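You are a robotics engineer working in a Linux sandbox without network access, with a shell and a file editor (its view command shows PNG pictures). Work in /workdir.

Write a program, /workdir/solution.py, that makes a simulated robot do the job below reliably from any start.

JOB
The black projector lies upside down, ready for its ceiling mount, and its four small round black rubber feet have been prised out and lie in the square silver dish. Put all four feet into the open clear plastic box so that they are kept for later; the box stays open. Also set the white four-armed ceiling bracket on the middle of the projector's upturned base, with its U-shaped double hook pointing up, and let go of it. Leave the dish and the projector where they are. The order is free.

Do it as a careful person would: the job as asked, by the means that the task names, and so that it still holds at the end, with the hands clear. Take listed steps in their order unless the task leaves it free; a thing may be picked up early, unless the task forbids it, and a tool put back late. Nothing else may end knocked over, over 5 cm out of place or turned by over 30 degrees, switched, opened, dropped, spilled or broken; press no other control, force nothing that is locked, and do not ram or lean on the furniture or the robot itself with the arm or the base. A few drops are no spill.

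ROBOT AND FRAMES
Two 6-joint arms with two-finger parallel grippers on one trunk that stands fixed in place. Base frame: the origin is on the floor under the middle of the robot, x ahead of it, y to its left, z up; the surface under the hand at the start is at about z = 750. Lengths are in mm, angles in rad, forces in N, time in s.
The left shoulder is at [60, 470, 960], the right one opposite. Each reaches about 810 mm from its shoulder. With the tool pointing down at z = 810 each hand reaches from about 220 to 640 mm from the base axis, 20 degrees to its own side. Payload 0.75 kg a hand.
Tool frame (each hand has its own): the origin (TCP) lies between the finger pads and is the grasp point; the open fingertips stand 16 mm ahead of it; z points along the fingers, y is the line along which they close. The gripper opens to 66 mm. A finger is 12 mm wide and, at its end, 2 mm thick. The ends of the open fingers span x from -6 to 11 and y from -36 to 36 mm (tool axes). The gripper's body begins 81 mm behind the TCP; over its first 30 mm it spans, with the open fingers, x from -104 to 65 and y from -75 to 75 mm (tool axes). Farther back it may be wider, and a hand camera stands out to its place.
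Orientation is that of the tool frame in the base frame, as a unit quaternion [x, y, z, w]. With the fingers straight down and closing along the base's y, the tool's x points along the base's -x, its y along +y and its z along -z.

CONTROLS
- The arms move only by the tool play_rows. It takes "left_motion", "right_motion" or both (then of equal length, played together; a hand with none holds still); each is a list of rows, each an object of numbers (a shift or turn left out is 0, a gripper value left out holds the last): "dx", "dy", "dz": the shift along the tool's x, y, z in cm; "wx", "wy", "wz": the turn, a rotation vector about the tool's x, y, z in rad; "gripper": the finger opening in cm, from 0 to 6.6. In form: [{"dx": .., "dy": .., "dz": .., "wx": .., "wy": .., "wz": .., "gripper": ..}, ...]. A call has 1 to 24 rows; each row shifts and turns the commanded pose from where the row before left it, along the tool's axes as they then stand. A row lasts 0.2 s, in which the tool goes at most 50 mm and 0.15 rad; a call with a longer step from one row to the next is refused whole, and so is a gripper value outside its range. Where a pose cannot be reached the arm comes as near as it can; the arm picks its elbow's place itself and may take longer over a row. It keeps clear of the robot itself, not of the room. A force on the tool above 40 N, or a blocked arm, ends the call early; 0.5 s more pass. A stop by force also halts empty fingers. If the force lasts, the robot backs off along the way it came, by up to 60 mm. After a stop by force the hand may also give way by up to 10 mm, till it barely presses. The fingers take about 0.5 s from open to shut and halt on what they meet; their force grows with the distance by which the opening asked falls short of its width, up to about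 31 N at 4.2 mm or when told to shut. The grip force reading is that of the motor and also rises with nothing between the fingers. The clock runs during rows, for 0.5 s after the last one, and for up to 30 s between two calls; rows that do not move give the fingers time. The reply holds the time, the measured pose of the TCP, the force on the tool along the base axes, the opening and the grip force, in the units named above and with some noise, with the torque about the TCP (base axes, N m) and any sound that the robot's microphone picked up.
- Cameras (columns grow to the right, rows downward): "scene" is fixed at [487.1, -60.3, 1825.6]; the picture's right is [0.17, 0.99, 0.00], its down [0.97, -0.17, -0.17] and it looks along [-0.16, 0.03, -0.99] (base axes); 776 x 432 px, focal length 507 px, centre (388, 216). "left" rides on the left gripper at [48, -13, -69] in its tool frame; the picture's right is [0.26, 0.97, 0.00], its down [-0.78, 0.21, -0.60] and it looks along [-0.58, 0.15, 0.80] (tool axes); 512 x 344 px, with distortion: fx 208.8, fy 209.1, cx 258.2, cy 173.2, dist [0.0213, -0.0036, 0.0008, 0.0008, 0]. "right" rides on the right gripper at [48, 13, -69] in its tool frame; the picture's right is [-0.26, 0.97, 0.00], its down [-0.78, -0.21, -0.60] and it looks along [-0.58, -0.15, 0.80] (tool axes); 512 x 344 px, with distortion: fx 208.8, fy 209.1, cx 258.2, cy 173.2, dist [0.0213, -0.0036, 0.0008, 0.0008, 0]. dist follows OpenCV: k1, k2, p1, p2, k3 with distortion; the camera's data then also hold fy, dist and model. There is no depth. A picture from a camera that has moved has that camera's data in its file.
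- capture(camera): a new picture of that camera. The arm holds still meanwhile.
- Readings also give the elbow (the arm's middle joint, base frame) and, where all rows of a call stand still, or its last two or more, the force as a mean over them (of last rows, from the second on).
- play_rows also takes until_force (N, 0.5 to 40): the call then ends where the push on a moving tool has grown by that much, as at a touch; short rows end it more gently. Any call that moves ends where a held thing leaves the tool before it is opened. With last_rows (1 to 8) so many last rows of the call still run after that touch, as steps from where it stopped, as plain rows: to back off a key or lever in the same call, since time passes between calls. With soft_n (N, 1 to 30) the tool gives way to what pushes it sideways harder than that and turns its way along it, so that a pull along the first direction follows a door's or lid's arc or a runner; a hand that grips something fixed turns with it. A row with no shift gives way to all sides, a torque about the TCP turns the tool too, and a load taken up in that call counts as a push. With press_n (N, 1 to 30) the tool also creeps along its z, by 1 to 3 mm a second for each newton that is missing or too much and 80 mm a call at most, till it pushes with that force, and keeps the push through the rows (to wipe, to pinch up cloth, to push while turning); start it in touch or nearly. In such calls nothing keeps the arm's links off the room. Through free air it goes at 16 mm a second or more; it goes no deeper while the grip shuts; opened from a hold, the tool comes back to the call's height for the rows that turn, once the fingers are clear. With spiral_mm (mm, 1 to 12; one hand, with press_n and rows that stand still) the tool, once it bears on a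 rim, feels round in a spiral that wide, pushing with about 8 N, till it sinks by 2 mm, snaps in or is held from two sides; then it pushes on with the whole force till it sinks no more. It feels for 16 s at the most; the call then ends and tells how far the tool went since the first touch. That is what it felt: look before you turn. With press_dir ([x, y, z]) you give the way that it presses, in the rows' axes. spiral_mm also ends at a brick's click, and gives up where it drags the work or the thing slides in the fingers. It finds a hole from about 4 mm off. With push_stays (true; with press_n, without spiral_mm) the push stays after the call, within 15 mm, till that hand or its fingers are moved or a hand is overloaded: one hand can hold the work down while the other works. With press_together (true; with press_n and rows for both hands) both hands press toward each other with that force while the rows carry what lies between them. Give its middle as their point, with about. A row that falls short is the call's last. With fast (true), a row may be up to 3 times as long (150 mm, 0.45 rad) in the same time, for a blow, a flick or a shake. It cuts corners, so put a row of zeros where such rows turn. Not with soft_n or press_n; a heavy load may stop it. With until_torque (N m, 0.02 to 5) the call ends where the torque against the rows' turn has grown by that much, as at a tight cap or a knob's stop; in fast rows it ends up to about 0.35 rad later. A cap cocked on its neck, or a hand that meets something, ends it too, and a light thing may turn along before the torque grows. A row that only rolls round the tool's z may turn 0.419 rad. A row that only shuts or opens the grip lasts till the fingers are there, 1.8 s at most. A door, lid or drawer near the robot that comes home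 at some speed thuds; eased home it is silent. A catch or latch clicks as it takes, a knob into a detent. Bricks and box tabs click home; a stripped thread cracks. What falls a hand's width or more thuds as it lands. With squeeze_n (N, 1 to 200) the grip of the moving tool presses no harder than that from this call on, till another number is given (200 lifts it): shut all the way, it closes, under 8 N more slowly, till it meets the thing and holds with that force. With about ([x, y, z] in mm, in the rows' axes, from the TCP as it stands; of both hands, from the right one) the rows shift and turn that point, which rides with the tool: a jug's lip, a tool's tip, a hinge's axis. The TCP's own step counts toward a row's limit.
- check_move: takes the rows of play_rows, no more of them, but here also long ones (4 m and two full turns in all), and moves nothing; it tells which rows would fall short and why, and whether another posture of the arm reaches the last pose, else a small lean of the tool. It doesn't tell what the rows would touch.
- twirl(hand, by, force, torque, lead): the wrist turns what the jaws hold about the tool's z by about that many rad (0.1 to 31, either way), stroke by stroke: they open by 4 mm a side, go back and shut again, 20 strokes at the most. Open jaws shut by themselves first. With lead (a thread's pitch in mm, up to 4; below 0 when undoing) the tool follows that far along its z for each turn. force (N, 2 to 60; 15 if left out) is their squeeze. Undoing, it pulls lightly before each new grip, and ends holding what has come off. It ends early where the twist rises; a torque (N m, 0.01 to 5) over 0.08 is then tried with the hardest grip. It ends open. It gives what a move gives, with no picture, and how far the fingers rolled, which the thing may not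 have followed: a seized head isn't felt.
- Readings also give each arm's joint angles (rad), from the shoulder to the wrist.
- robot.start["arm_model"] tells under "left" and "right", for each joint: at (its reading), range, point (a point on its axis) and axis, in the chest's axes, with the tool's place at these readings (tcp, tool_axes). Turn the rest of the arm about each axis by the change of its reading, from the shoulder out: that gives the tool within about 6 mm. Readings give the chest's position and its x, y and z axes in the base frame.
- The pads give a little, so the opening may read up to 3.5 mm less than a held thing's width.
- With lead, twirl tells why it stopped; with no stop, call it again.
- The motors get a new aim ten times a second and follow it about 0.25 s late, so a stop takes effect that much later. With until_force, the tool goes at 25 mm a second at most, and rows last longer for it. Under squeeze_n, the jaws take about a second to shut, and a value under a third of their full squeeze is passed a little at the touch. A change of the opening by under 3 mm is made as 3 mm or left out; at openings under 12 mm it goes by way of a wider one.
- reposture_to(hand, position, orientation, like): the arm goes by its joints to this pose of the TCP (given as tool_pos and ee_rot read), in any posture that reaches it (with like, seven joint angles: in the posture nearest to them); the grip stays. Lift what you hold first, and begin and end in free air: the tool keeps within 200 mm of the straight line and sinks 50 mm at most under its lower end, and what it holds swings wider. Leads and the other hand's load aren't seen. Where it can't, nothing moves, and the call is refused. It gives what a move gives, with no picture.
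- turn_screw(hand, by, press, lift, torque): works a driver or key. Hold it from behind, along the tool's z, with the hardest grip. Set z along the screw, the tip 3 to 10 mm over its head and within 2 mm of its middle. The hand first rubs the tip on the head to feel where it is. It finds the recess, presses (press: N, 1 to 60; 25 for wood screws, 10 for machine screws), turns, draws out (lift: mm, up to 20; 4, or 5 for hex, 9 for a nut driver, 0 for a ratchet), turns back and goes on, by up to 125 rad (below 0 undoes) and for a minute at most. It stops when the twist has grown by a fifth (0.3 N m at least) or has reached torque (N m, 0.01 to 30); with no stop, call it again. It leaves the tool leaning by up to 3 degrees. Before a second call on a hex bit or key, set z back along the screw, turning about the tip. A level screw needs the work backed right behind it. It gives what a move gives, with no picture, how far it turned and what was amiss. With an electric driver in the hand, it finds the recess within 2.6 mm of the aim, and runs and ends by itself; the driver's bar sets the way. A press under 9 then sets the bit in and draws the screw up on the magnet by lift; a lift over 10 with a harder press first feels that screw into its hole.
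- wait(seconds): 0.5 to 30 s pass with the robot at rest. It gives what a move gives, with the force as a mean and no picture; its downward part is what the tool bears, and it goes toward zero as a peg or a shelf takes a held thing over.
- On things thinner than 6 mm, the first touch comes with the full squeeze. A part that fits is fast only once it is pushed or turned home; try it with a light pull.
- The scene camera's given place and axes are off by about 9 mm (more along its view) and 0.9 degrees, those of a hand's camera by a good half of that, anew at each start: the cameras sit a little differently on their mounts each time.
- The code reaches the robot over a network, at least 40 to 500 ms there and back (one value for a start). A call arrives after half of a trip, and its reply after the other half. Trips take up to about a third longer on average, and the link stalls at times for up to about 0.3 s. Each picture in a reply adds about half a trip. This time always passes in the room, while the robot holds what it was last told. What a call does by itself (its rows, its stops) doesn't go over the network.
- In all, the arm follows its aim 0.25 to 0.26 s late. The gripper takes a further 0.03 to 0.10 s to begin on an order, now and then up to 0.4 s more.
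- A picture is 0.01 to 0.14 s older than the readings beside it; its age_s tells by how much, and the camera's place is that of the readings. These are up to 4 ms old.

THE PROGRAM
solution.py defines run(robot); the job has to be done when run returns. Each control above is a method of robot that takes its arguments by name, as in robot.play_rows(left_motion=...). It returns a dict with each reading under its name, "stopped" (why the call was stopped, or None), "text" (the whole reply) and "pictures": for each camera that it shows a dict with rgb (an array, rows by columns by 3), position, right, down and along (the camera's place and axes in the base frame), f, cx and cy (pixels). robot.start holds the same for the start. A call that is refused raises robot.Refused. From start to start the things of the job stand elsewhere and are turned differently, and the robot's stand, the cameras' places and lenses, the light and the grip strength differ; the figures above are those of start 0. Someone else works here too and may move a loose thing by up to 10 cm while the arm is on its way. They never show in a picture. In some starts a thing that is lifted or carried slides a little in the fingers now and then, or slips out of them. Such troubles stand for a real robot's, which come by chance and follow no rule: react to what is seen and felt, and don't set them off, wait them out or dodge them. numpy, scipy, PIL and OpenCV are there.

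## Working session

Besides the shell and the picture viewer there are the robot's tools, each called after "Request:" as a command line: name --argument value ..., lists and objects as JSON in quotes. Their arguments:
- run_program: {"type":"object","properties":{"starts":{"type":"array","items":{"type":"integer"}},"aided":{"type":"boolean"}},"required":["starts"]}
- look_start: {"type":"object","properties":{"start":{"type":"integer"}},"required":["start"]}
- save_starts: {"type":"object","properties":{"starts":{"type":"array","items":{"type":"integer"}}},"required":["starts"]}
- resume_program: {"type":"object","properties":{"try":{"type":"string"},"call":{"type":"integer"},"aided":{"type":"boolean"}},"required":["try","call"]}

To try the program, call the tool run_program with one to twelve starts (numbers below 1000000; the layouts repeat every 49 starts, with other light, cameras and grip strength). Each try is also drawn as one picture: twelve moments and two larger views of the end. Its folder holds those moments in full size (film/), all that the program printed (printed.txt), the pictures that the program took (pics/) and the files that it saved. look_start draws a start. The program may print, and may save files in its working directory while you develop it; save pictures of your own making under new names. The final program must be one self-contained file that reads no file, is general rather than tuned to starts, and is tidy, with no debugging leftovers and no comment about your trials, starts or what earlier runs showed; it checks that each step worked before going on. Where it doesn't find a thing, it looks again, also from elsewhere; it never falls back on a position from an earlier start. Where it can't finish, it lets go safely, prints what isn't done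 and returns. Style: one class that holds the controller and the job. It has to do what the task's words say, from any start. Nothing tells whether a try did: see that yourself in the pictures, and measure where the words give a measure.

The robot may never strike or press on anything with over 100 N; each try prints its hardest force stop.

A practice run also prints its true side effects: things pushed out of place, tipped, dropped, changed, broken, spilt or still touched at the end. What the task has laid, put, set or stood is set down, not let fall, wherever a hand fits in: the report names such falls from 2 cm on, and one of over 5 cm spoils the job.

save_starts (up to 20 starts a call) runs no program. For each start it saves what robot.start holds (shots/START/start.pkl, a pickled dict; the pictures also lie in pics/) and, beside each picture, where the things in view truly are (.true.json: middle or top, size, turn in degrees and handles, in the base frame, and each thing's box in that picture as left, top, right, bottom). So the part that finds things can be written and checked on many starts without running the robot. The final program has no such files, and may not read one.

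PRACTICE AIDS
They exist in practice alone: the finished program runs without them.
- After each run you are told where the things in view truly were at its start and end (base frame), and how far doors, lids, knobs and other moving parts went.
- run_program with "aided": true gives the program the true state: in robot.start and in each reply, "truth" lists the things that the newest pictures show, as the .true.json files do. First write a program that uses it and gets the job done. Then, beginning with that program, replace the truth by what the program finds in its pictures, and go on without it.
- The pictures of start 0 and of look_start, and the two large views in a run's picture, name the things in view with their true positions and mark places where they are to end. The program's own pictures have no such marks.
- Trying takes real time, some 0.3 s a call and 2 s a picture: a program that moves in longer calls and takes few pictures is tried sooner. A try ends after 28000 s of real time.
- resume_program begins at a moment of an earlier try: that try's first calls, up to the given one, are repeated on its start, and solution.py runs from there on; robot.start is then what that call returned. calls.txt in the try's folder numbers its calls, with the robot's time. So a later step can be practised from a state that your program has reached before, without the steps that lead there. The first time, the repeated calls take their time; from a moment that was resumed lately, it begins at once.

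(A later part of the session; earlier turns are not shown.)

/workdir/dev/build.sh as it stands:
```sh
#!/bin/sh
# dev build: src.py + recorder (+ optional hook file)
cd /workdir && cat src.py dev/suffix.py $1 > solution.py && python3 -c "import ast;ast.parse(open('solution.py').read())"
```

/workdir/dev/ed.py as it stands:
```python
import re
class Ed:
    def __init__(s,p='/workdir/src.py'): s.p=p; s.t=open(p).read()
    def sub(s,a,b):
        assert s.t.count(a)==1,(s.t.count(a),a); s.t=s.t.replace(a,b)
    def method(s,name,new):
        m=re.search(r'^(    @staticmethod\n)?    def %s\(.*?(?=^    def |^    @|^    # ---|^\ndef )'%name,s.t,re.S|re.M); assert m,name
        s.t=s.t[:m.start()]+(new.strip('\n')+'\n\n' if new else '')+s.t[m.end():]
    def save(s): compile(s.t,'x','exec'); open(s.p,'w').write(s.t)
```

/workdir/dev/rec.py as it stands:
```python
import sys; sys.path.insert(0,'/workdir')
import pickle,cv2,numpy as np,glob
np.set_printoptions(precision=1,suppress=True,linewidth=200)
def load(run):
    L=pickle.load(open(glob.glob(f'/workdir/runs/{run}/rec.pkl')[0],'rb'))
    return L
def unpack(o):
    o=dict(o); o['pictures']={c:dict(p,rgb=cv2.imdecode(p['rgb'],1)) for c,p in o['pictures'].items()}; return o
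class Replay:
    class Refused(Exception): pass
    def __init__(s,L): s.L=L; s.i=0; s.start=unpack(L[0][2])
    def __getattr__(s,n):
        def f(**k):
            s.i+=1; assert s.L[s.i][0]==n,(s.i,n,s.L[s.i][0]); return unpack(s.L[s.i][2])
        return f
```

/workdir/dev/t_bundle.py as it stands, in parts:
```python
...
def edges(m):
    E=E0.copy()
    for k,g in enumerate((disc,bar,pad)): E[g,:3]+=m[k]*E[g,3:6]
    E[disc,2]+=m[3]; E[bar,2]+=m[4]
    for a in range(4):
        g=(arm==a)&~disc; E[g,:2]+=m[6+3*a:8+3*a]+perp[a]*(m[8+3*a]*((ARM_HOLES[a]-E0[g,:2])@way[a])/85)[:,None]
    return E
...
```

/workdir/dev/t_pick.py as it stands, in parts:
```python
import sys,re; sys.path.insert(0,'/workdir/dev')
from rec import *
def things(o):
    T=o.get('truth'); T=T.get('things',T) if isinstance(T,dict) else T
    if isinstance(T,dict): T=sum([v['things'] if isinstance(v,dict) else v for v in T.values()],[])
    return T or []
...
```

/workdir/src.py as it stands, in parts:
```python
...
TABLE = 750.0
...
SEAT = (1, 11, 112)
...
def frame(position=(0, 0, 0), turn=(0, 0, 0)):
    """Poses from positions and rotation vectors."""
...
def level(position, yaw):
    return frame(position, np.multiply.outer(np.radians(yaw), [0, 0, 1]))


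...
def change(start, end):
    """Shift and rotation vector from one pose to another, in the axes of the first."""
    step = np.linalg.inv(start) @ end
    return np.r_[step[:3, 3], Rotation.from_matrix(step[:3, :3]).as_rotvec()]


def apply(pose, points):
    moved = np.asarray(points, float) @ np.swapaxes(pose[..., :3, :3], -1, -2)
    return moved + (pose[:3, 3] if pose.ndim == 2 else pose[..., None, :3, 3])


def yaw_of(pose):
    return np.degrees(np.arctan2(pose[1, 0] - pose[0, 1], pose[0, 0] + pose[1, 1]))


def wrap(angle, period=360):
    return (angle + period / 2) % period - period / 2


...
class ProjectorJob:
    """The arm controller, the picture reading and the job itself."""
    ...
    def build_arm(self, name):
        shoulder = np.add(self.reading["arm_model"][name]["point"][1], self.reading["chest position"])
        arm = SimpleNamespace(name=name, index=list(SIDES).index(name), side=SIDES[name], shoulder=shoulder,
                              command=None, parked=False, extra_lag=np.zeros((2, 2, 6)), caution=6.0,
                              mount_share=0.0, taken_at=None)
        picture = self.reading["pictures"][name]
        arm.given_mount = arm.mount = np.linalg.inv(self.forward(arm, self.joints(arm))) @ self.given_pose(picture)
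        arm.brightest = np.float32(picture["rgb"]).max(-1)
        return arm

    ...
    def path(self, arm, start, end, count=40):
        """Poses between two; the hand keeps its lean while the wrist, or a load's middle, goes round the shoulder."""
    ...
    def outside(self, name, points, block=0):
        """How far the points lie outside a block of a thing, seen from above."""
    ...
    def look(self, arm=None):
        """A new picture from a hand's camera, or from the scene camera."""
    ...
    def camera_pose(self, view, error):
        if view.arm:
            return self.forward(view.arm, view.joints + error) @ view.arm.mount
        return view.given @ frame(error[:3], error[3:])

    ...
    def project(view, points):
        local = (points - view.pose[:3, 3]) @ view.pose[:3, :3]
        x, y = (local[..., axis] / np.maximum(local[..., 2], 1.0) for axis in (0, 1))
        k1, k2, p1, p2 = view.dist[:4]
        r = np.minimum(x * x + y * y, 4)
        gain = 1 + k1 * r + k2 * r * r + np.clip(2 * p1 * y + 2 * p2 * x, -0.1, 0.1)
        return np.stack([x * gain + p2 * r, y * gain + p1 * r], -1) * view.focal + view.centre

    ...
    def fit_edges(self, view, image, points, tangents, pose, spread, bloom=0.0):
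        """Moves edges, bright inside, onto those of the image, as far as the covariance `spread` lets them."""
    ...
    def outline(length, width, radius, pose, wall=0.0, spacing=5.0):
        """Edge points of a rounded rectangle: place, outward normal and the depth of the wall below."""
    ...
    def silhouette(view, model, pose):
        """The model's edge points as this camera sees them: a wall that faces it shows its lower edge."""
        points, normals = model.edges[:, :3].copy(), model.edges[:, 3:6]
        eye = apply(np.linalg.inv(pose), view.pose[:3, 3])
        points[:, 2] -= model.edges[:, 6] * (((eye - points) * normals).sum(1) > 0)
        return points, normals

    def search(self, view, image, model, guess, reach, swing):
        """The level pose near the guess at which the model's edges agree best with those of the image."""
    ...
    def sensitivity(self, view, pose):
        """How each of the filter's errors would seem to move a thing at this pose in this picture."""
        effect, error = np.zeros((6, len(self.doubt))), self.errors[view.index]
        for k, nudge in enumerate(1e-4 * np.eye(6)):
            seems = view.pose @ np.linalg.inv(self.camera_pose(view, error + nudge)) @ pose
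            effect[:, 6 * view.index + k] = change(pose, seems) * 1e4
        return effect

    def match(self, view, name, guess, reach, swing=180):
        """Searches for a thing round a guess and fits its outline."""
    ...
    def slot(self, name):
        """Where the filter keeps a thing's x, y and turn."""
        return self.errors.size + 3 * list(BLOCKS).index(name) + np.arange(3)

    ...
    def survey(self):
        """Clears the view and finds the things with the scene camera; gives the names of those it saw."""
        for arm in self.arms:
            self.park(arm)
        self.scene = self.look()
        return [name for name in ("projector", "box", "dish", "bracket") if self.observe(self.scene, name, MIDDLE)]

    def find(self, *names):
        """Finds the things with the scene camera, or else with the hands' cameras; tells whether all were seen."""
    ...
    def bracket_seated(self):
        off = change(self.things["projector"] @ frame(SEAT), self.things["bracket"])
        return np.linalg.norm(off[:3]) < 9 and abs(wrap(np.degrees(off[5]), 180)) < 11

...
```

Request:
run_program --starts '[35,36,37,38]'

```text
start 35: the program ran to its end; ended at 364 s after 170 calls; force stops 0; side effects: none; picture: runs/042_start35/film.png
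truly, at the start (base frame, mm): rubber foot middle [362.0, 18.0, 756.0], turned -90.0 degrees; food box middle [399.0, -303.0, 780.0], turned -161.0 degrees; rubber foot middle [362.0, -18.0, 756.0], turned -90.0 degrees; rubber foot middle [398.0, 18.0, 756.0], turned -90.0 degrees; rubber foot middle [398.0, -18.0, 756.0], turned -90.0 degrees; ceiling bracket middle [610.0, -100.0, 775.0], turned -90.0 degrees; projector middle [498.0, 263.0, 810.0], turned -109.0 degrees; screw dish middle [380.0, 0.0, 756.0], turned -90.0 degrees; focus ring middle [334.0, 234.0, 822.0], turned to 20.0 degrees (shut 0.0, open 120.0); tilt foot middle [402.0, 280.0, 857.0], turned -109.0 degrees; lens cap middle [324.0, 237.0, 822.0], turned -109.0 degrees; first bracket arm middle [531.0, -85.0, 767.0], slid to 0.0 (shut -46.0, open 24.0); first arm pivot middle [552.0, -97.0, 774.0], turned to 0.0 degrees (shut -60.0, open 40.0); bracket yoke middle [610.0, -99.0, 792.0], turned to 0.0 degrees (shut 0.0, open 360.0); fourth arm pivot middle [613.0, -160.0, 774.0], turned to -0.0 degrees (shut -60.0, open 40.0); fourth bracket arm middle [626.0, -183.0, 767.0], slid to 0.0 (shut -48.0, open 22.0)
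truly, at the end (base frame, mm): food box middle [399.0, -303.0, 780.0], turned -161.0 degrees; rubber foot middle [406.0, -300.0, 757.0], turned -36.0 degrees; rubber foot middle [426.0, -304.0, 757.0], turned -33.0 degrees; rubber foot middle [395.0, -316.0, 757.0], turned -33.0 degrees; ceiling bracket middle [515.0, 260.0, 888.0], turned 28.0 degrees; projector middle [498.0, 263.0, 810.0], turned -109.0 degrees; screw dish middle [377.0, 0.0, 756.0], turned -89.0 degrees; lid middle [430.0, -550.0, 763.0], turned -90.0 degrees; third bracket arm middle [491.0, 325.0, 884.0], slid to -0.0 (shut -34.0, open 36.0); third arm pivot middle [491.0, 313.0, 890.0], turned to 0.2 degrees (shut -60.0, open 40.0); tilt foot middle [402.0, 280.0, 857.0], turned -109.0 degrees; lens cap middle [324.0, 237.0, 822.0], turned -109.0 degrees; dust filter middle [573.0, 387.0, 817.0], turned -109.0 degrees
truly, parts that move: focus ring turns from 0 (shut) to 120 (open) degrees: 20 at the start, 20 to 20 on the way, 20 at the end; first bracket arm slides from -46 (shut) to 24 (open) mm: 0 at the start, 0 to 0 on the way, -0 at the end; first arm pivot turns from -60 (shut) to 40 (open) degrees: 0 at the start, -3.9 to 0 on the way, -3.9 at the end; bracket yoke turns from 0 (shut) to 360 (open) degrees: 0 at the start, -1.4 to 0.4 on the way, -0.3 at the end; fourth arm pivot turns from -60 (shut) to 40 (open) degrees: -0 at the start, -0 to 1.5 on the way, 1.5 at the end; fourth bracket arm slides from -48 (shut) to 22 (open) mm: 0 at the start, 0 to 0 on the way, 0 at the end; second bracket arm slides from -48 (shut) to 22 (open) mm: -0 at the start, -0 to -0 on the way, -0 at the end; second arm pivot turns from -60 (shut) to 40 (open) degrees: 0 at the start, -0.4 to 0 on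 the way, -0.4 at the end

start 36: the program ran to its end; ended at 298 s after 150 calls; force stops 0; side effects: none; picture: runs/042_start36/film.png
truly, at the start (base frame, mm): rubber foot middle [312.0, 18.0, 756.0], turned -90.0 degrees; food box middle [441.0, -271.0, 780.0], turned 79.0 degrees; rubber foot middle [312.0, -18.0, 756.0], turned -90.0 degrees; rubber foot middle [348.0, 18.0, 756.0], turned -90.0 degrees; rubber foot middle [348.0, -18.0, 756.0], turned -90.0 degrees; ceiling bracket middle [560.0, -100.0, 775.0], turned -90.0 degrees; projector middle [408.0, 266.0, 810.0], turned -107.0 degrees; screw dish middle [330.0, 0.0, 756.0], turned -90.0 degrees; tilt foot middle [312.0, 278.0, 857.0], turned -107.0 degrees; focus ring middle [245.0, 230.0, 822.0], turned to 20.0 degrees (shut 0.0, open 120.0); lens cap middle [236.0, 233.0, 822.0], turned -107.0 degrees; first arm pivot middle [502.0, -97.0, 774.0], turned to 0.0 degrees (shut -60.0, open 40.0); first bracket arm middle [481.0, -85.0, 767.0], slid to 0.0 (shut -46.0, open 24.0); bracket yoke middle [560.0, -100.0, 792.0], turned to 0.0 degrees (shut 0.0, open 360.0); fourth arm pivot middle [563.0, -161.0, 774.0], turned to -0.0 degrees (shut -60.0, open 40.0); fourth bracket arm middle [576.0, -183.0, 767.0], slid to 0.0 (shut -48.0, open 22.0)
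truly, at the end (base frame, mm): food box middle [441.0, -271.0, 780.0], turned 79.0 degrees; rubber foot middle [428.0, -294.0, 757.0], turned -135.0 degrees; ceiling bracket middle [423.0, 262.0, 889.0], turned 30.0 degrees; projector middle [408.0, 266.0, 810.0], turned -107.0 degrees; screw dish middle [333.0, 6.0, 756.0], turned -90.0 degrees; lid middle [380.0, -550.0, 763.0], turned -90.0 degrees; third bracket arm middle [396.0, 326.0, 884.0], slid to -0.0 (shut -34.0, open 36.0); third arm pivot middle [397.0, 314.0, 890.0], turned to 1.0 degrees (shut -60.0, open 40.0); dust filter middle [477.0, 393.0, 817.0], turned -107.0 degrees; tilt foot middle [312.0, 278.0, 857.0], turned -107.0 degrees; fourth bracket arm middle [487.0, 317.0, 880.0], slid to 0.0 (shut -48.0, open 22.0); bracket yoke middle [423.0, 262.0, 906.0], turned to -1.4 degrees (shut 0.0, open 360.0); fourth arm pivot middle [474.0, 295.0, 886.0], turned to -0.5 degrees (shut -60.0, open 40.0); second arm pivot middle [372.0, 229.0, 889.0], turned to 0.4 degrees (shut -60.0, open 40.0); lens cap middle [236.0, 233.0, 822.0], turned -107.0 degrees; second bracket arm middle [359.0, 207.0, 883.0], slid to -0.0 (shut -48.0, open 22.0)
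truly, parts that move: focus ring turns from 0 (shut) to 120 (open) degrees: 20 at the start, 20 to 20 on the way, 20 at the end; first arm pivot turns from -60 (shut) to 40 (open) degrees: 0 at the start, -0.1 to 0.7 on the way, -0.1 at the end; first bracket arm slides from -46 (shut) to 24 (open) mm: 0 at the start, -0.1 to 0 on the way, -0 at the end; bracket yoke turns from 0 (shut) to 360 (open) degrees: 0 at the start, -1.4 to 0.2 on the way, -1.4 at the end; fourth arm pivot turns from -60 (shut) to 40 (open) degrees: -0 at the start, -0.5 to 0.2 on the way, -0.5 at the end; fourth bracket arm slides from -48 (shut) to 22 (open) mm: 0 at the start, 0 to 0 on the way, 0 at the end; second bracket arm slides from -48 (shut) to 22 (open) mm: -0 at the start, -0 to -0 on the way, -0 at the end; second arm pivot turns from -60 (shut) to 40 (open) degrees: 0 at the start, -0.1 to 0.4 on the way, 0.4 at the end

start 37: the program ran to its end; ended at 341 s after 166 calls; force stops 0; side effects: none; picture: runs/042_start37/film.png
truly, at the start (base frame, mm): rubber foot middle [362.0, -32.0, 756.0], turned -90.0 degrees; food box middle [351.0, -313.0, 780.0], turned -129.0 degrees; rubber foot middle [362.0, -68.0, 756.0], turned -90.0 degrees; rubber foot middle [398.0, -32.0, 756.0], turned -90.0 degrees; rubber foot middle [398.0, -68.0, 756.0], turned -90.0 degrees; ceiling bracket middle [610.0, -150.0, 775.0], turned -90.0 degrees; projector middle [436.0, 302.0, 810.0], turned -77.0 degrees; screw dish middle [380.0, -50.0, 756.0], turned -90.0 degrees; focus ring middle [312.0, 190.0, 822.0], turned to 20.0 degrees (shut 0.0, open 120.0); lens cap middle [303.0, 188.0, 822.0], turned -77.0 degrees; tilt foot middle [346.0, 265.0, 857.0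], turned -77.0 degrees; first bracket arm middle [531.0, -135.0, 767.0], slid to 0.0 (shut -46.0, open 24.0); bracket yoke middle [610.0, -150.0, 792.0], turned to 0.0 degrees (shut 0.0, open 360.0); fourth arm pivot middle [613.0, -211.0, 774.0], turned to -0.0 degrees (shut -60.0, open 40.0); fourth bracket arm middle [626.0, -233.0, 767.0], slid to 0.0 (shut -48.0, open 22.0); second bracket arm middle [594.0, -67.0, 767.0], slid to -0.0 (shut -48.0, open 22.0)
truly, at the end (base frame, mm): food box middle [351.0, -313.0, 780.0], turned -129.0 degrees; ceiling bracket middle [448.0, 308.0, 889.0], turned 59.0 degrees; projector middle [436.0, 302.0, 810.0], turned -77.0 degrees; screw dish middle [397.0, -62.0, 756.0], turned -88.0 degrees; dust filter middle [432.0, 447.0, 817.0], turned -77.0 degrees; third bracket arm middle [394.0, 351.0, 884.0], slid to -0.1 (shut -34.0, open 36.0); lid middle [430.0, -600.0, 763.0], turned -90.0 degrees; third arm pivot middle [400.0, 340.0, 890.0], turned to -0.5 degrees (shut -60.0, open 40.0); fourth bracket arm middle [476.0, 387.0, 878.0], slid to -0.0 (shut -48.0, open 22.0); fourth arm pivot middle [476.0, 361.0, 885.0], turned to 1.6 degrees (shut -60.0, open 40.0); bracket yoke middle [449.0, 308.0, 906.0], turned to -0.5 degrees (shut 0.0, open 360.0); tilt foot middle [346.0, 265.0, 857.0], turned -77.0 degrees; second arm pivot middle [419.0, 254.0, 890.0], turned to -0.1 degrees (shut -60.0, open 40.0); second bracket arm middle [418.0, 229.0, 884.0], slid to 0.0 (shut -48.0, open 22.0)
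truly, parts that move: focus ring turns from 0 (shut) to 120 (open) degrees: 20 at the start, 20 to 20 on the way, 20 at the end; first bracket arm slides from -46 (shut) to 24 (open) mm: 0 at the start, 0 to 0 on the way, -0 at the end; bracket yoke turns from 0 (shut) to 360 (open) degrees: 0 at the start, -0.5 to 0.3 on the way, -0.5 at the end; fourth arm pivot turns from -60 (shut) to 40 (open) degrees: -0 at the start, -0 to 1.6 on the way, 1.6 at the end; fourth bracket arm slides from -48 (shut) to 22 (open) mm: 0 at the start, 0 to 0 on the way, -0 at the end; second bracket arm slides from -48 (shut) to 22 (open) mm: -0 at the start, -0 to -0 on the way, 0 at the end; first arm pivot turns from -60 (shut) to 40 (open) degrees: 0 at the start, -3.7 to 0 on the way, -3 at the end; third bracket arm slides from -34 (shut) to 36 (open) mm: -0 at the start, -0.1 to -0 on the way, -0.1 at the end
Not done: the bracket was not seen on the middle of the projector.

start 38: the program ran to its end; ended at 361 s after 154 calls; force stops 0; side effects: none; picture: runs/042_start38/film.png
truly, at the start (base frame, mm): rubber foot middle [362.0, 18.0, 756.0], turned -90.0 degrees; food box middle [423.0, -250.0, 780.0], turned -23.0 degrees; rubber foot middle [362.0, -18.0, 756.0], turned -90.0 degrees; rubber foot middle [398.0, 18.0, 756.0], turned -90.0 degrees; rubber foot middle [398.0, -18.0, 756.0], turned -90.0 degrees; ceiling bracket middle [610.0, -100.0, 775.0], turned -90.0 degrees; projector middle [444.0, 398.0, 810.0], turned -59.0 degrees; screw dish middle [380.0, 0.0, 756.0], turned -90.0 degrees; lens cap middle [353.0, 248.0, 822.0], turned -59.0 degrees; focus ring middle [361.0, 253.0, 822.0], turned to 20.0 degrees (shut 0.0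, open 120.0); tilt foot middle [370.0, 335.0, 857.0], turned -59.0 degrees; first bracket arm middle [531.0, -85.0, 767.0], slid to 0.0 (shut -46.0, open 24.0); first arm pivot middle [552.0, -97.0, 774.0], turned to 0.0 degrees (shut -60.0, open 40.0); bracket yoke middle [610.0, -100.0, 792.0], turned to 0.0 degrees (shut 0.0, open 360.0); fourth arm pivot middle [613.0, -161.0, 774.0], turned to -0.0 degrees (shut -60.0, open 40.0); second arm pivot middle [607.0, -40.0, 774.0], turned to 0.0 degrees (shut -60.0, open 40.0)
truly, at the end (base frame, mm): food box middle [423.0, -250.0, 780.0], turned -23.0 degrees; ceiling bracket middle [460.0, 402.0, 893.0], turned -102.0 degrees; projector middle [444.0, 398.0, 810.0], turned -59.0 degrees; screw dish middle [380.0, 0.0, 756.0], turned -90.0 degrees; first bracket arm middle [387.0, 434.0, 885.0], slid to -0.1 (shut -46.0, open 24.0); dust filter middle [397.0, 535.0, 817.0], turned -59.0 degrees; second bracket arm middle [463.0, 486.0, 891.0], slid to -0.0 (shut -48.0, open 22.0); first arm pivot middle [405.0, 417.0, 891.0], turned to -1.3 degrees (shut -60.0, open 40.0); second arm pivot middle [471.0, 461.0, 896.0], turned to -0.5 degrees (shut -60.0, open 40.0); bracket yoke middle [460.0, 401.0, 910.0], turned to 1.3 degrees (shut 0.0, open 360.0); lid middle [430.0, -550.0, 763.0], turned -90.0 degrees; tilt foot middle [370.0, 335.0, 857.0], turned -59.0 degrees; fourth arm pivot middle [450.0, 342.0, 888.0], turned to 0.9 degrees (shut -60.0, open 40.0); third arm pivot middle [516.0, 386.0, 893.0], turned to -0.8 degrees (shut -60.0, open 40.0); third bracket arm middle [526.0, 378.0, 886.0], slid to -0.1 (shut -34.0, open 36.0); fourth bracket arm middle [459.0, 318.0, 880.0], slid to 0.0 (shut -48.0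, open 22.0)
truly, parts that move: focus ring turns from 0 (shut) to 120 (open) degrees: 20 at the start, 20 to 20 on the way, 20 at the end; first bracket arm slides from -46 (shut) to 24 (open) mm: 0 at the start, -0.1 to 0 on the way, -0.1 at the end; first arm pivot turns from -60 (shut) to 40 (open) degrees: 0 at the start, -2.6 to 0 on the way, -1.3 at the end; bracket yoke turns from 0 (shut) to 360 (open) degrees: 0 at the start, -0.1 to 2.4 on the way, 1.3 at the end; fourth arm pivot turns from -60 (shut) to 40 (open) degrees: -0 at the start, -0 to 1 on the way, 0.9 at the end; second arm pivot turns from -60 (shut) to 40 (open) degrees: 0 at the start, -0.6 to 0 on the way, -0.5 at the end; second bracket arm slides from -48 (shut) to 22 (open) mm: -0 at the start, -0 to -0 on the way, -0 at the end; fourth bracket arm slides from -48 (shut) to 22 (open) mm: 0 at the start, 0 to 0 on the way, 0 at the end
```

```bash
cd /workdir && tail -28 runs/042_start37/calls.txt | cut -c1-110; ls runs/042_start37/pics | grep png | tail -12; ls runs/042_start37 runs/042_start37/film
```

```text
139 278.7 s play_rows
140 284.1 s play_rows
141 285.2 s play_rows
142 290.6 s play_rows
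143 296.1 s play_rows
144 296.2 s capture
145 298.5 s play_rows
146 298.6 s capture
147 300.4 s play_rows
148 301.8 s play_rows
149 303.6 s play_rows
150 305.5 s play_rows
151 307.3 s play_rows
152 309.4 s play_rows
153 311.7 s play_rows
154 315.3 s play_rows
155 315.4 s capture
156 316.7 s capture
157 321.9 s play_rows
158 322.1 s capture
159 325.1 s play_rows
160 325.2 s capture
161 329.0 s play_rows
162 333.2 s play_rows
163 333.4 s capture
164 336.4 s play_rows
165 336.5 s capture
166 340.4 s play_rows
150_scene.png
160_scene.png
162_left.png
165_scene.png
175_scene.png
177_scene.png
187_scene.png
188_scene.png
190_right.png
192_right.png
195_left.png
198_left.png
runs/042_start37:
calls.txt
film
film.png
pics
printed.txt
solution.py

runs/042_start37/film:
00_0s.png
01_26s.png
02_49s.png
03_73s.png
04_98s.png
05_124s.png
06_166s.png
07_206s.png
08_235s.png
09_271s.png
10_315s.png
11_341s.png
```

View /workdir/runs/042_start37/film.png

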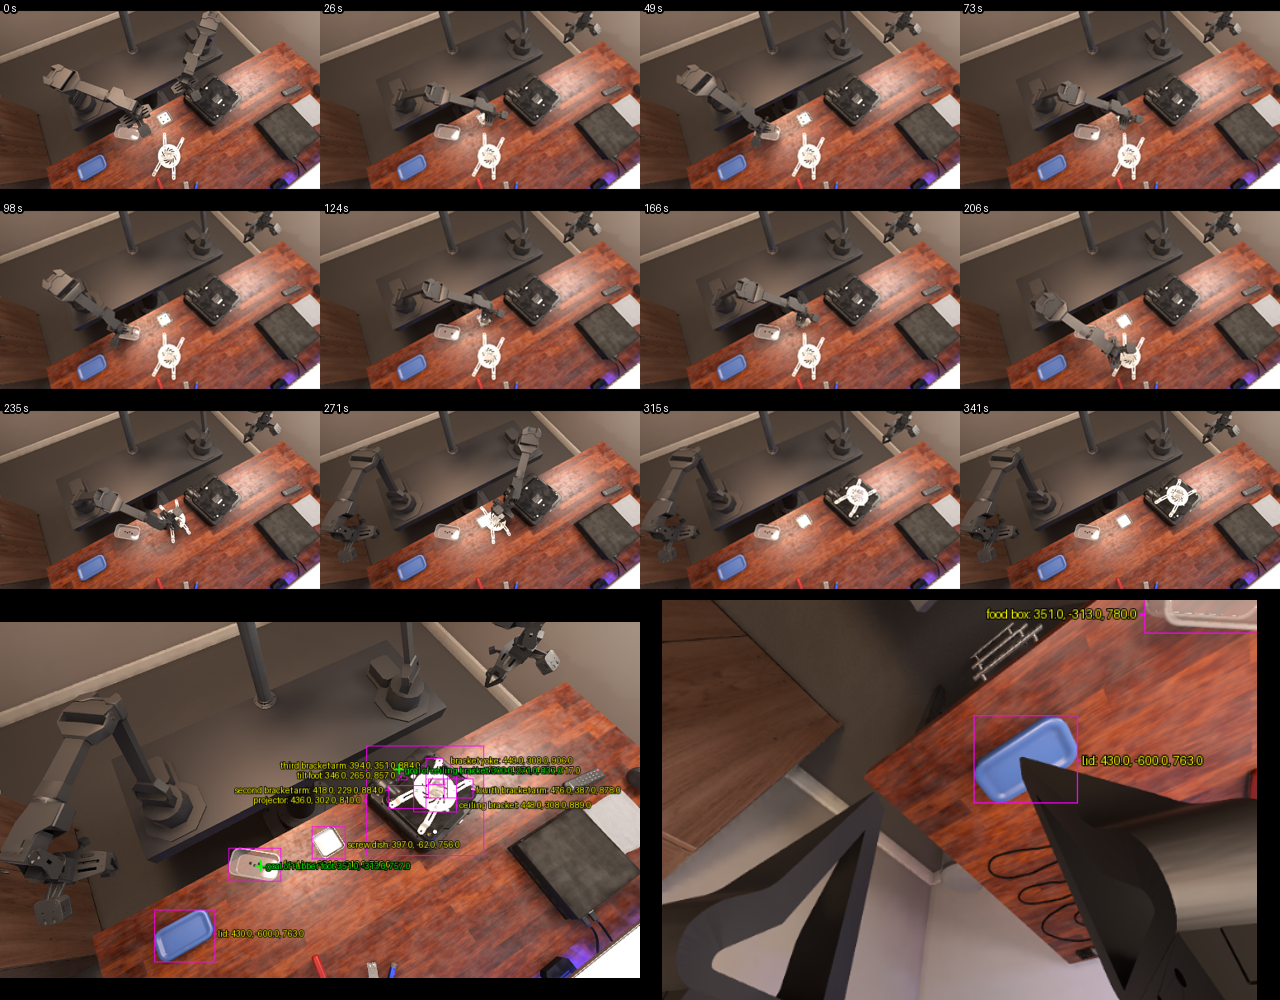

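```bash
cd /workdir && cat > dev/t_final.py <<'E'
import sys,json,os; sys.path.insert(0,'/workdir/dev')
from t_pick import *
from src import *
base=unpack(load('041_start204')[0][2])
def pic(p):
    d=json.load(open(p[:-4]+'.json')); d['rgb']=cv2.imread(p)[...,::-1]; return d
class Stub:
    start=base
    def capture(s,camera): return {'pictures':{camera:pic(s.p)}}
for run in sys.argv[1:]:
    r=Stub(); J=ProjectorJob(r)
    for a in J.arms: a.parked=True
    P=sorted(glob.glob(f'/workdir/runs/{run}/pics/*_scene.png'))
    r.p=P[1]; J.survey(); f0=J.match(J.scene,'projector',J.things['projector'],20,10)
    r.p=P[-1]; v=J.look()
    fb=J.match(v,'bracket',J.things['projector']@frame(SEAT),120,180)
    J.things['bracket']=J.things['projector']@level(SEAT,180*round(wrap(yaw_of(fb.pose)-yaw_of(J.things['projector']))/180))
    fb2=J.match(v,'bracket',J.things['bracket'],20,10)
    fp=J.match(v,'projector',J.things['projector'],20,10)
    print(run,'proj first %.2f/%.2f last %.2f/%.2f'%(f0.matched,f0.seen,fp.matched,fp.seen),change(f0.pose,fp.pose)[:3],'bracket %.2f %.2f/%.2f'%(fb.matched,fb2.matched,fb2.seen))
E
cat runs/042_start37/pics/187_scene.json | cut -c1-400; echo; OMP_NUM_THREADS=1 python dev/t_final.py $(ls runs | grep -E '^04[012]|^03[569]')
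```

```text
{"position": [604.3, -218.8, 1788.3], "right": [0.4834, 0.8754, 0.0], "down": [0.8117, -0.4482, -0.3746], "along": [-0.3279, 0.1811, -0.9272], "f": 362.2, "cx": 388.0, "cy": 216.0, "age_s": 0.038}

035_start102 proj first 0.75/1.00 last 0.58/1.00 [-2.  -0.5 -2.1] bracket 0.99 0.99/1.00
035_start105 proj first 0.89/1.00 last 0.82/1.00 [-0.4  0.6  0.5] bracket 0.87 0.87/1.00
035_start109 proj first 0.62/0.67 last 0.44/0.59 [-1.   0.3 -2.2] bracket 0.74 0.74/0.76
035_start110 proj first 0.87/1.00 last 0.75/1.00 [-0.1 -0.2  0.4] bracket 0.94 0.94/1.00
035_start111 proj first 0.87/1.00 last 0.79/1.00 [ 1.4 -0.2  0.8] bracket 0.82 0.82/1.00
035_start115 proj first 0.65/0.73 last 0.18/0.44 [-0.5 20.  -2.1] bracket 0.98 0.98/1.00
035_start117 proj first 0.82/1.00 last 0.81/1.00 [-0.2  0.  -0.4] bracket 0.95 0.95/1.00
035_start122 proj first 0.88/0.97 last 0.84/0.96 [-0.3  0.1 -0.3] bracket 1.00 1.00/1.00
036_start111 proj first 0.87/1.00 last 0.78/1.00 [ 2.8 -0.4  1.8] bracket 0.95 0.95/1.00
036_start154 proj first 0.96/1.00 last 0.90/1.00 [ 0.  -0.1 -0. ] bracket 0.93 0.93/1.00
036_start156 proj first 0.90/1.00 last 0.82/1.00 [-0.3 -0.2 -1. ] bracket 0.98 0.98/1.00
036_start158 proj first 0.81/1.00 last 0.68/1.00 [-1.6 -0.6 -1.8] bracket 0.98 0.98/1.00
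036_start161 proj first 0.87/1.00 last 0.81/1.00 [-0.3  0.1 -0.4] bracket 0.93 0.93/1.00
036_start164 proj first 0.82/1.00 last 0.83/1.00 [-0.1  0.2 -0.5] bracket 0.95 0.95/1.00
036_start171 proj first 0.83/0.94 last 0.70/0.92 [-0.9 -0.  -0.4] bracket 0.89 0.89/1.00
036_start178 proj first 0.80/1.00 last 0.65/1.00 [-7.  -0.1 -2.2] bracket 0.92 0.92/1.00
039_start102 proj first 0.76/1.00 last 0.59/1.00 [-1.4 -0.5 -1.6] bracket 0.93 0.93/1.00
039_start150 proj first 0.86/1.00 last 0.79/1.00 [-0.2 -0.  -0.7] bracket 0.96 0.96/1.00
039_start157 proj first 0.87/1.00 last 0.78/1.00 [-0.2  0.8  0.4] bracket 0.94 0.94/1.00
039_start162 proj first 0.93/1.00 last 0.94/1.00 [-0.4  0.3 -0.8] bracket 0.98 0.98/1.00
039_start165 proj first 0.81/0.97 last 0.67/0.96 [-1.2 -0.5 -1.3] bracket 0.98 0.98/1.00
039_start168 proj first 0.67/0.86 last 0.51/0.82 [-0.4 -0.4  0.4] bracket 0.83 0.83/0.89
039_start173 proj first 0.82/1.00 last 0.71/1.00 [ 0.1  0.8 -0.2] bracket 0.90 0.90/1.00
039_start177 proj first 0.97/1.00 last 0.83/1.00 [-0.1  0.1 -0. ] bracket 0.87 0.87/1.00
040_start102 proj first 0.76/1.00 last 0.59/1.00 [-1.4 -0.5 -1.6] bracket 0.99 0.99/1.00
040_start150 proj first 0.86/1.00 last 0.75/1.00 [-0.2  0.  -0.7] bracket 0.91 0.91/1.00
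040_start168 proj first 0.67/0.86 last 0.58/0.82 [-0.2 -0.3  0.7] bracket 0.84 0.84/0.88
040_start173 proj first 0.82/1.00 last 0.69/1.00 [ 0.1  0.8 -0.5] bracket 0.86 0.86/1.00
040_start200 proj first 0.81/1.00 last 0.73/1.00 [-0.9 -0.3 -0.6] bracket 0.91 0.91/1.00
040_start224 proj first 0.92/1.00 last 0.86/1.00 [-0.8 -0.1 -0.4] bracket 0.97 0.97/1.00
041_start168 proj first 0.67/0.86 last 0.57/0.82 [-0.3 -0.5  0.3] bracket 0.83 0.83/0.88
041_start200 proj first 0.81/1.00 last 0.71/1.00 [-1.  -0.3 -1. ] bracket 0.91 0.91/1.00
041_start204 proj first 0.89/1.00 last 0.80/1.00 [-2.4  0.3 -2.7] bracket 0.97 0.97/1.00
041_start214 proj first 0.84/1.00 last 0.78/1.00 [-0.4 -0.3 -0.8] bracket 0.98 0.98/1.00
041_start217 proj first 0.79/1.00 last 0.70/1.00 [ 0.2 -0.2  0.6] bracket 0.97 0.97/1.00
041_start249 proj first 0.74/1.00 last 0.31/1.00 [-7.9  8.1 -2.8] bracket 0.94 0.94/1.00
042_start35 proj first 0.85/1.00 last 0.58/1.00 [-3.  -0.4 -1.9] bracket 0.91 0.91/1.00
042_start36 proj first 0.82/0.89 last 0.58/0.85 [-2.1 -0.3 -2.5] bracket 0.88 0.88/0.88
042_start37 proj first 0.67/1.00 last 0.34/1.00 [-9.7 26.7  0.7] bracket 0.94 0.94/1.00
042_start38 proj first 0.80/1.00 last 0.73/1.00 [ 0.   0.  -0.3] bracket 0.95 0.95/1.00
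```

```bash
cd /workdir && cat > /tmp/e.py <<'E'
import sys; sys.path.insert(0,'/workdir/dev')
from ed import Ed
e=Ed()
e.method('match','''    def without_bracket(self, view):
        """The view with the bracket blanked out; its bright edges mislead the search for what lies under it."""
        bracket, clear = self.things["bracket"], view.clear.copy()
        points = np.multiply.outer(np.arange(0.1, 1, 0.17), [1, 1, 0])[:, None] + [0, 0, 1]
        radius = 12 * view.focal[0] / np.linalg.norm((bracket - view.pose)[:3, 3])
        for pixel in self.project(view, apply(bracket, points * self.models["bracket"].edges[:, :3])).reshape(-1, 2):
            cv2.circle(clear, np.int32(pixel.round()).tolist(), int(radius) + 1, 0, -1)
        return SimpleNamespace(**{**vars(view), "clear": clear})

    def match(self, view, name, guess, reach, swing=180):
        """Searches for a thing round a guess and fits its outline."""
        model = self.models[name]
        view.pose = self.camera_pose(view, self.errors[view.index])
        if name == "projector" and "bracket" in self.things and self.things["bracket"][2, 3] > TABLE + 50:
            view = self.without_bracket(view)
        image = model.pale * view.pale - model.grey * view.redness
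        pose = self.search(view, image, model, guess, reach, swing)
        effect = self.sensitivity(view, pose)
        spread = effect @ self.doubt @ effect.T + np.diag([10, 10, 1.5, 0.01, 0.01, 0.1]) ** 2
        points, normals = self.silhouette(view, model, pose)
        return self.fit_edges(view, image, points, np.cross([0, 0, 1], normals), pose, spread, 0.4 if view.arm else 0.2)
''')
e.save()
E
python /tmp/e.py; OMP_NUM_THREADS=1 python dev/t_final.py $(ls runs | grep -E '^04[012]|^03[569]') | cut -d' ' -f1,4- | sed 's/bracket.*//'
```

```text
035_start102 0.75/1.00 last 0.33/0.60 [-4.3 -0.6 -2.9] 
035_start105 0.89/1.00 last 0.57/0.69 [-0.3  0.4  0.5] 
035_start109 0.62/0.67 last 0.35/0.42 [-0.1  0.1 -0.5] 
035_start110 0.87/1.00 last 0.45/0.60 [-0.1 -0.5  0.8] 
035_start111 0.87/1.00 last 0.53/0.67 [ 1.4 -0.3  1.4] 
035_start115 0.65/0.73 last 0.23/0.35 [-1.6 -1.4 -2.8] 
035_start117 0.82/1.00 last 0.49/0.62 [-0.3  0.2 -0.6] 
035_start122 0.88/0.97 last 0.53/0.60 [-0.3  0.1 -0.3] 
036_start111 0.87/1.00 last 0.53/0.66 [ 2.3 -0.3  1.8] 
036_start154 0.96/1.00 last 0.58/0.63 [-0.  -0.1 -0.4] 
036_start156 0.90/1.00 last 0.50/0.63 [-0.4 -0.3 -1.2] 
036_start158 0.81/1.00 last 0.43/0.62 [-1.8 -0.6 -2.1] 
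036_start161 0.87/1.00 last 0.45/0.60 [-1.1 -0.4 -2.3] 
036_start164 0.82/1.00 last 0.53/0.61 [-0.3  0.1 -0.2] 
036_start171 0.83/0.94 last 0.42/0.56 [-1.8 -0.3 -1.3] 
036_start178 0.80/1.00 last 0.42/0.61 [-7.3 -0.1 -1.9] 
039_start102 0.76/1.00 last 0.33/0.61 [-3.5 -0.4 -3.2] 
039_start150 0.86/1.00 last 0.47/0.62 [-0.6  0.1 -1.9] 
039_start157 0.87/1.00 last 0.53/0.66 [-0.1  0.9 -0.1] 
039_start162 0.93/1.00 last 0.56/0.62 [-0.9  0.3 -1. ] 
039_start165 0.81/0.97 last 0.44/0.57 [-2.2 -0.9 -2.3] 
039_start168 0.67/0.86 last 0.33/0.52 [-1.5 -0.4  0.2] 
039_start173 0.82/1.00 last 0.52/0.68 [0.2 0.5 0.3] 
039_start177 0.97/1.00 last 0.57/0.65 [-0.1  0.1 -0.3] 
040_start102 0.76/1.00 last 0.33/0.61 [-3.7 -0.5 -3.2] 
040_start150 0.86/1.00 last 0.47/0.62 [-0.2  0.  -1. ] 
040_start168 0.67/0.86 last 0.36/0.52 [-1.  -0.5  0.4] 
040_start173 0.82/1.00 last 0.51/0.68 [0.2 0.6 0.1] 
040_start200 0.81/1.00 last 0.42/0.61 [-1.8 -0.6 -1.6] 
040_start224 0.92/1.00 last 0.52/0.61 [-1.2 -0.  -0.3] 
041_start168 0.67/0.86 last 0.34/0.52 [-1.2 -0.4  0.4] 
041_start200 0.81/1.00 last 0.38/0.61 [-2.7 -0.7 -2.4] 
041_start204 0.89/1.00 last 0.51/0.62 [-3.1  0.3 -3.1] 
041_start214 0.84/1.00 last 0.48/0.62 [-0.5 -0.3 -1. ] 
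041_start217 0.79/1.00 last 0.41/0.61 [-0.2 -0.1 -0.3] 
041_start249 0.74/1.00 last 0.40/0.62 [-0.5 -0.4 -0. ] 
042_start35 0.85/1.00 last 0.44/0.64 [-6.  -0.5 -2.3] 
042_start36 0.82/0.89 last 0.31/0.53 [-6.7  0.  -2.1] 
042_start37 0.67/1.00 last 0.29/0.55 [-2.9  4.6 -1.3] 
042_start38 0.80/1.00 last 0.42/0.60 [-0.8 -0.  -1.1] 
```

```bash
cd /workdir && cp src.py /tmp/masked.py && cp dev/src_v9.py src.py && cat > /tmp/e.py <<'E'
import sys; sys.path.insert(0,'/workdir/dev')
from ed import Ed
e=Ed()
e.method('match','''    def match(self, view, name, guess, reach, swing=180):
        """Searches for a thing round a guess and fits its outline, leaving out what the bracket covers of it."""
        model = SimpleNamespace(**vars(self.models[name]))
        if name == "projector":
            model.edges = model.edges[self.outside("bracket", apply(guess, model.edges[:, :3])) > 5]
        view.pose = self.camera_pose(view, self.errors[view.index])
        image = model.pale * view.pale - model.grey * view.redness
        pose = self.search(view, image, model, guess, reach, swing)
        effect = self.sensitivity(view, pose)
        spread = effect @ self.doubt @ effect.T + np.diag([10, 10, 1.5, 0.01, 0.01, 0.1]) ** 2
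        points, normals = self.silhouette(view, model, pose)
        return self.fit_edges(view, image, points, np.cross([0, 0, 1], normals), pose, spread, 0.4 if view.arm else 0.2)
''')
e.save()
E
python /tmp/e.py; R="035_start102 035_start109 035_start115 036_start178 041_start249 042_start35 042_start36 042_start37"; OMP_NUM_THREADS=1 python dev/t_final.py $R | cut -d' ' -f1,4- | sed 's/bracket.*//'; cp src.py /tmp/shown.py
python - <<'E'
s=open('/tmp/masked.py').read()
s=s.replace('''            view = self.without_bracket(view)
''','''            bare = self.without_bracket(view)
        else: bare=view
''').replace('self.search(view, image, model','self.search(bare, image, model').replace('''        return self.fit_edges(view, image, points, np.cross''','''        shown = (self.outside("bracket", apply(pose, points)) > 5) | (name != "projector"); points=points[shown]; normals=normals[shown]
        return self.fit_edges(view, image, points, np.cross''')
open('/workdir/src.py','w').write(s)
E
echo; OMP_NUM_THREADS=1 python dev/t_final.py $R | cut -d' ' -f1,4- | sed 's/bracket.*//'; cp /tmp/shown.py src.py
python - <<'E'
import cv2,numpy as np,glob
P=sorted(glob.glob('/workdir/runs/042_start37/pics/*_scene.png'))
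cv2.imwrite('/tmp/m.png',np.hstack([cv2.resize(cv2.imread(p)[140:300,430:600],None,fx=3,fy=3,interpolation=cv2.INTER_CUBIC) for p in (P[1],P[-1])]))
E
```

```text
035_start102 0.75/1.00 last 0.58/1.00 [-2.  -0.5 -2.1] 
035_start109 0.62/0.67 last 0.53/0.62 [-0.1  0.  -0.5] 
035_start115 0.65/0.73 last 0.51/0.62 [-0.5 -1.3 -2.3] 
036_start178 0.80/1.00 last 0.64/1.00 [-7.  -0.1 -2. ] 
041_start249 0.74/1.00 last 0.58/1.00 [-0.1 -0.5  0.4] 
042_start35 0.85/1.00 last 0.58/1.00 [-3.  -0.4 -1.8] 
042_start36 0.82/0.89 last 0.57/0.85 [-2.1 -0.2 -2.2] 
042_start37 0.67/1.00 last 0.56/1.00 [-3.8 -1.2 -1.8] 

035_start102 0.75/1.00 last 0.57/1.00 [-2.3 -0.6 -2.5] 
035_start109 0.62/0.67 last 0.55/0.65 [-0.1  0.  -0.5] 
035_start115 0.65/0.73 last 0.51/0.62 [-0.5 -1.3 -2.3] 
036_start178 0.80/1.00 last 0.65/1.00 [-7.  -0.1 -2.2] 
041_start249 0.74/1.00 last 0.58/1.00 [-0.1 -0.5  0.4] 
042_start35 0.85/1.00 last 0.58/1.00 [-3.  -0.4 -1.9] 
042_start36 0.82/0.89 last 0.58/0.85 [-2.1 -0.3 -2.5] 
042_start37 0.67/1.00 last 0.45/1.00 [-1.9  5.9 -2.2] 
```

View /tmp/m.png

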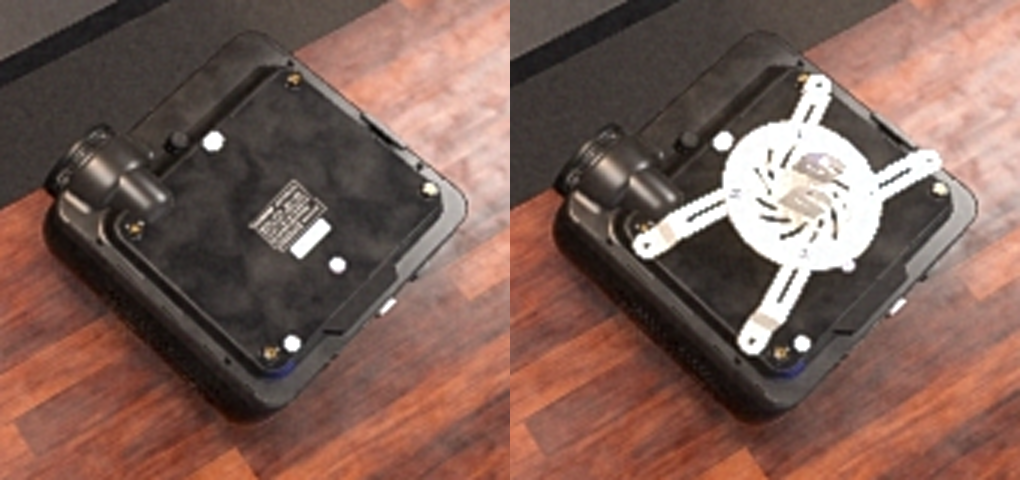

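```bash
cd /workdir && cat > /tmp/e.py <<'E'
import sys; sys.path.insert(0,'/workdir/dev')
from ed import Ed
e=Ed()
e.sub('''        best = None
        for guess, reach in guesses:''','''        # Even in full view the projector loses its outline where it overhangs the table.
        best, share = None, 0.45 if name == "projector" and around is not None else 0.6
        for guess, reach in guesses:''')
e.sub('0.35, 0.6 * fit.seen)','0.35, share * fit.seen)')
e.sub('''    def bracket_seated(self):
''','''    def bracket_seated(self):
        if "projector" not in self.things or "bracket" not in self.things:
            return False
''')
e.sub('''        if not self.find("bracket", "projector"):
            return True
''','''        needed = ["bracket"] if self.bracket_seated() else ["bracket", "projector"]
        if not self.find(*needed):
            return True
''')
e.save()
E
python /tmp/e.py; awk 'length>120' src.py; cat > dev/t_final2.py <<'E'
import sys; sys.argv,runs=sys.argv[:1],sys.argv[1:]
sys.path.insert(0,'/workdir/dev')
from t_final import *
bad=0
for run in runs:
    r=Stub(); J=ProjectorJob(r)
    for a in J.arms: a.parked=True
    P=sorted(glob.glob(f'/workdir/runs/{run}/pics/*_scene.png'))
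    r.p=P[1]; s0=J.survey(); p0=J.things['projector']
    r.p=P[-1]; v=J.look()
    fb=J.match(v,'bracket',p0@frame(SEAT),120,180)
    J.things['bracket']=p0@level(SEAT,180*round(wrap(yaw_of(fb.pose)-yaw_of(p0))/180))
    J.doubt[J.slot("bracket"), J.slot("bracket")] += [1e4, 1e4, 1]
    s1=J.survey(); off=change(J.things["projector"] @ frame(SEAT), J.things["bracket"])
    if len(s0)<4 or len(s1)<4 or not J.bracket_seated(): print(run,s0,s1,off[:3],change(p0,J.things['projector'])[:2]); bad+=1
print(len(runs),'checked',bad,'odd')
E
OMP_NUM_THREADS=1 python dev/t_final2.py $(ls runs | grep -E '^04[012]|^03[569]')
```

```text
40 checked 0 odd
```

```bash
cd /workdir && cat > dev/ends.py <<'E'
import sys; sys.argv,runs=sys.argv[:1],sys.argv[1:]
sys.path.insert(0,'/workdir/dev')
from t_final import *
tiles=[]
for run in runs:
    r=Stub(); J=ProjectorJob(r)
    for a in J.arms: a.parked=True
    A=sorted(glob.glob(f'/workdir/runs/{run}/pics/*.png')); P=[p for p in A if p.endswith('scene.png')]
    r.p=P[1]; J.survey(); d0=J.things['dish']; s=''
    for p in P[2:]:
        r.p=p; f=J.match(J.look(),'dish',d0,40,20)
        if f.matched>.7: s+=' %s:%.0f'%(os.path.basename(p)[:3],np.linalg.norm(change(d0,f.pose)[:2]))
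    print(run,'dish shift',s)
    first=[i for i,p in enumerate(A) if p in P and int(os.path.basename(p)[:3])>80][0]
    box=cv2.resize(cv2.imread(A[first-1])[0:300,76:436],(288,240))
    r.p=P[-1]; v=J.look(); c=J.project(v,apply(J.things['projector'],SEAT)); h=int(v.focal[0]*.22)
    pr=cv2.resize(cv2.getRectSubPix(cv2.imread(P[-1]),(2*h,2*h),tuple(map(float,c))),(240,240),interpolation=cv2.INTER_CUBIC)
    t=np.hstack([box,pr]); cv2.putText(t,run,(4,18),0,.6,(0,255,255),1); tiles.append(t)
if len(tiles)%2: tiles.append(0*tiles[0])
cv2.imwrite('/tmp/m.png',np.vstack([np.hstack(tiles[i:i+2]) for i in range(0,len(tiles),2)]))
E
OMP_NUM_THREADS=1 python dev/ends.py $(ls runs | grep ^042)
```

```text
042_start35 dish shift  129:2 134:3 170:3 172:3 180:3 184:3 190:3 192:3 201:3
042_start36 dish shift  125:7 130:7 168:7 170:7 180:7
042_start37 dish shift  133:21 138:21 175:21 177:21 187:21 188:21
042_start38 dish shift  129:0 135:0 176:0 178:0 186:0
```

View /tmp/m.png

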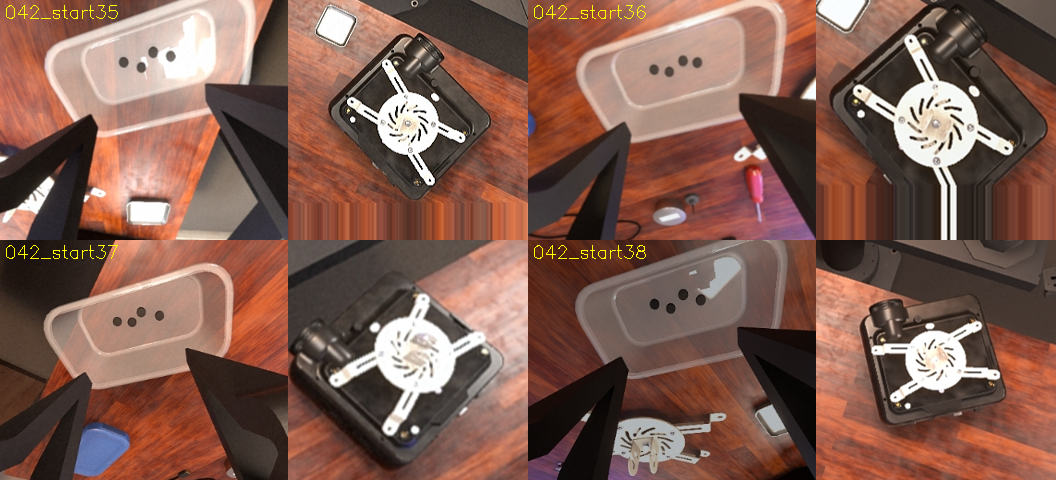

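```bash
cd /workdir && cp src.py dev/src_v10.py && sh dev/build.sh
```

```text
(no output)
```

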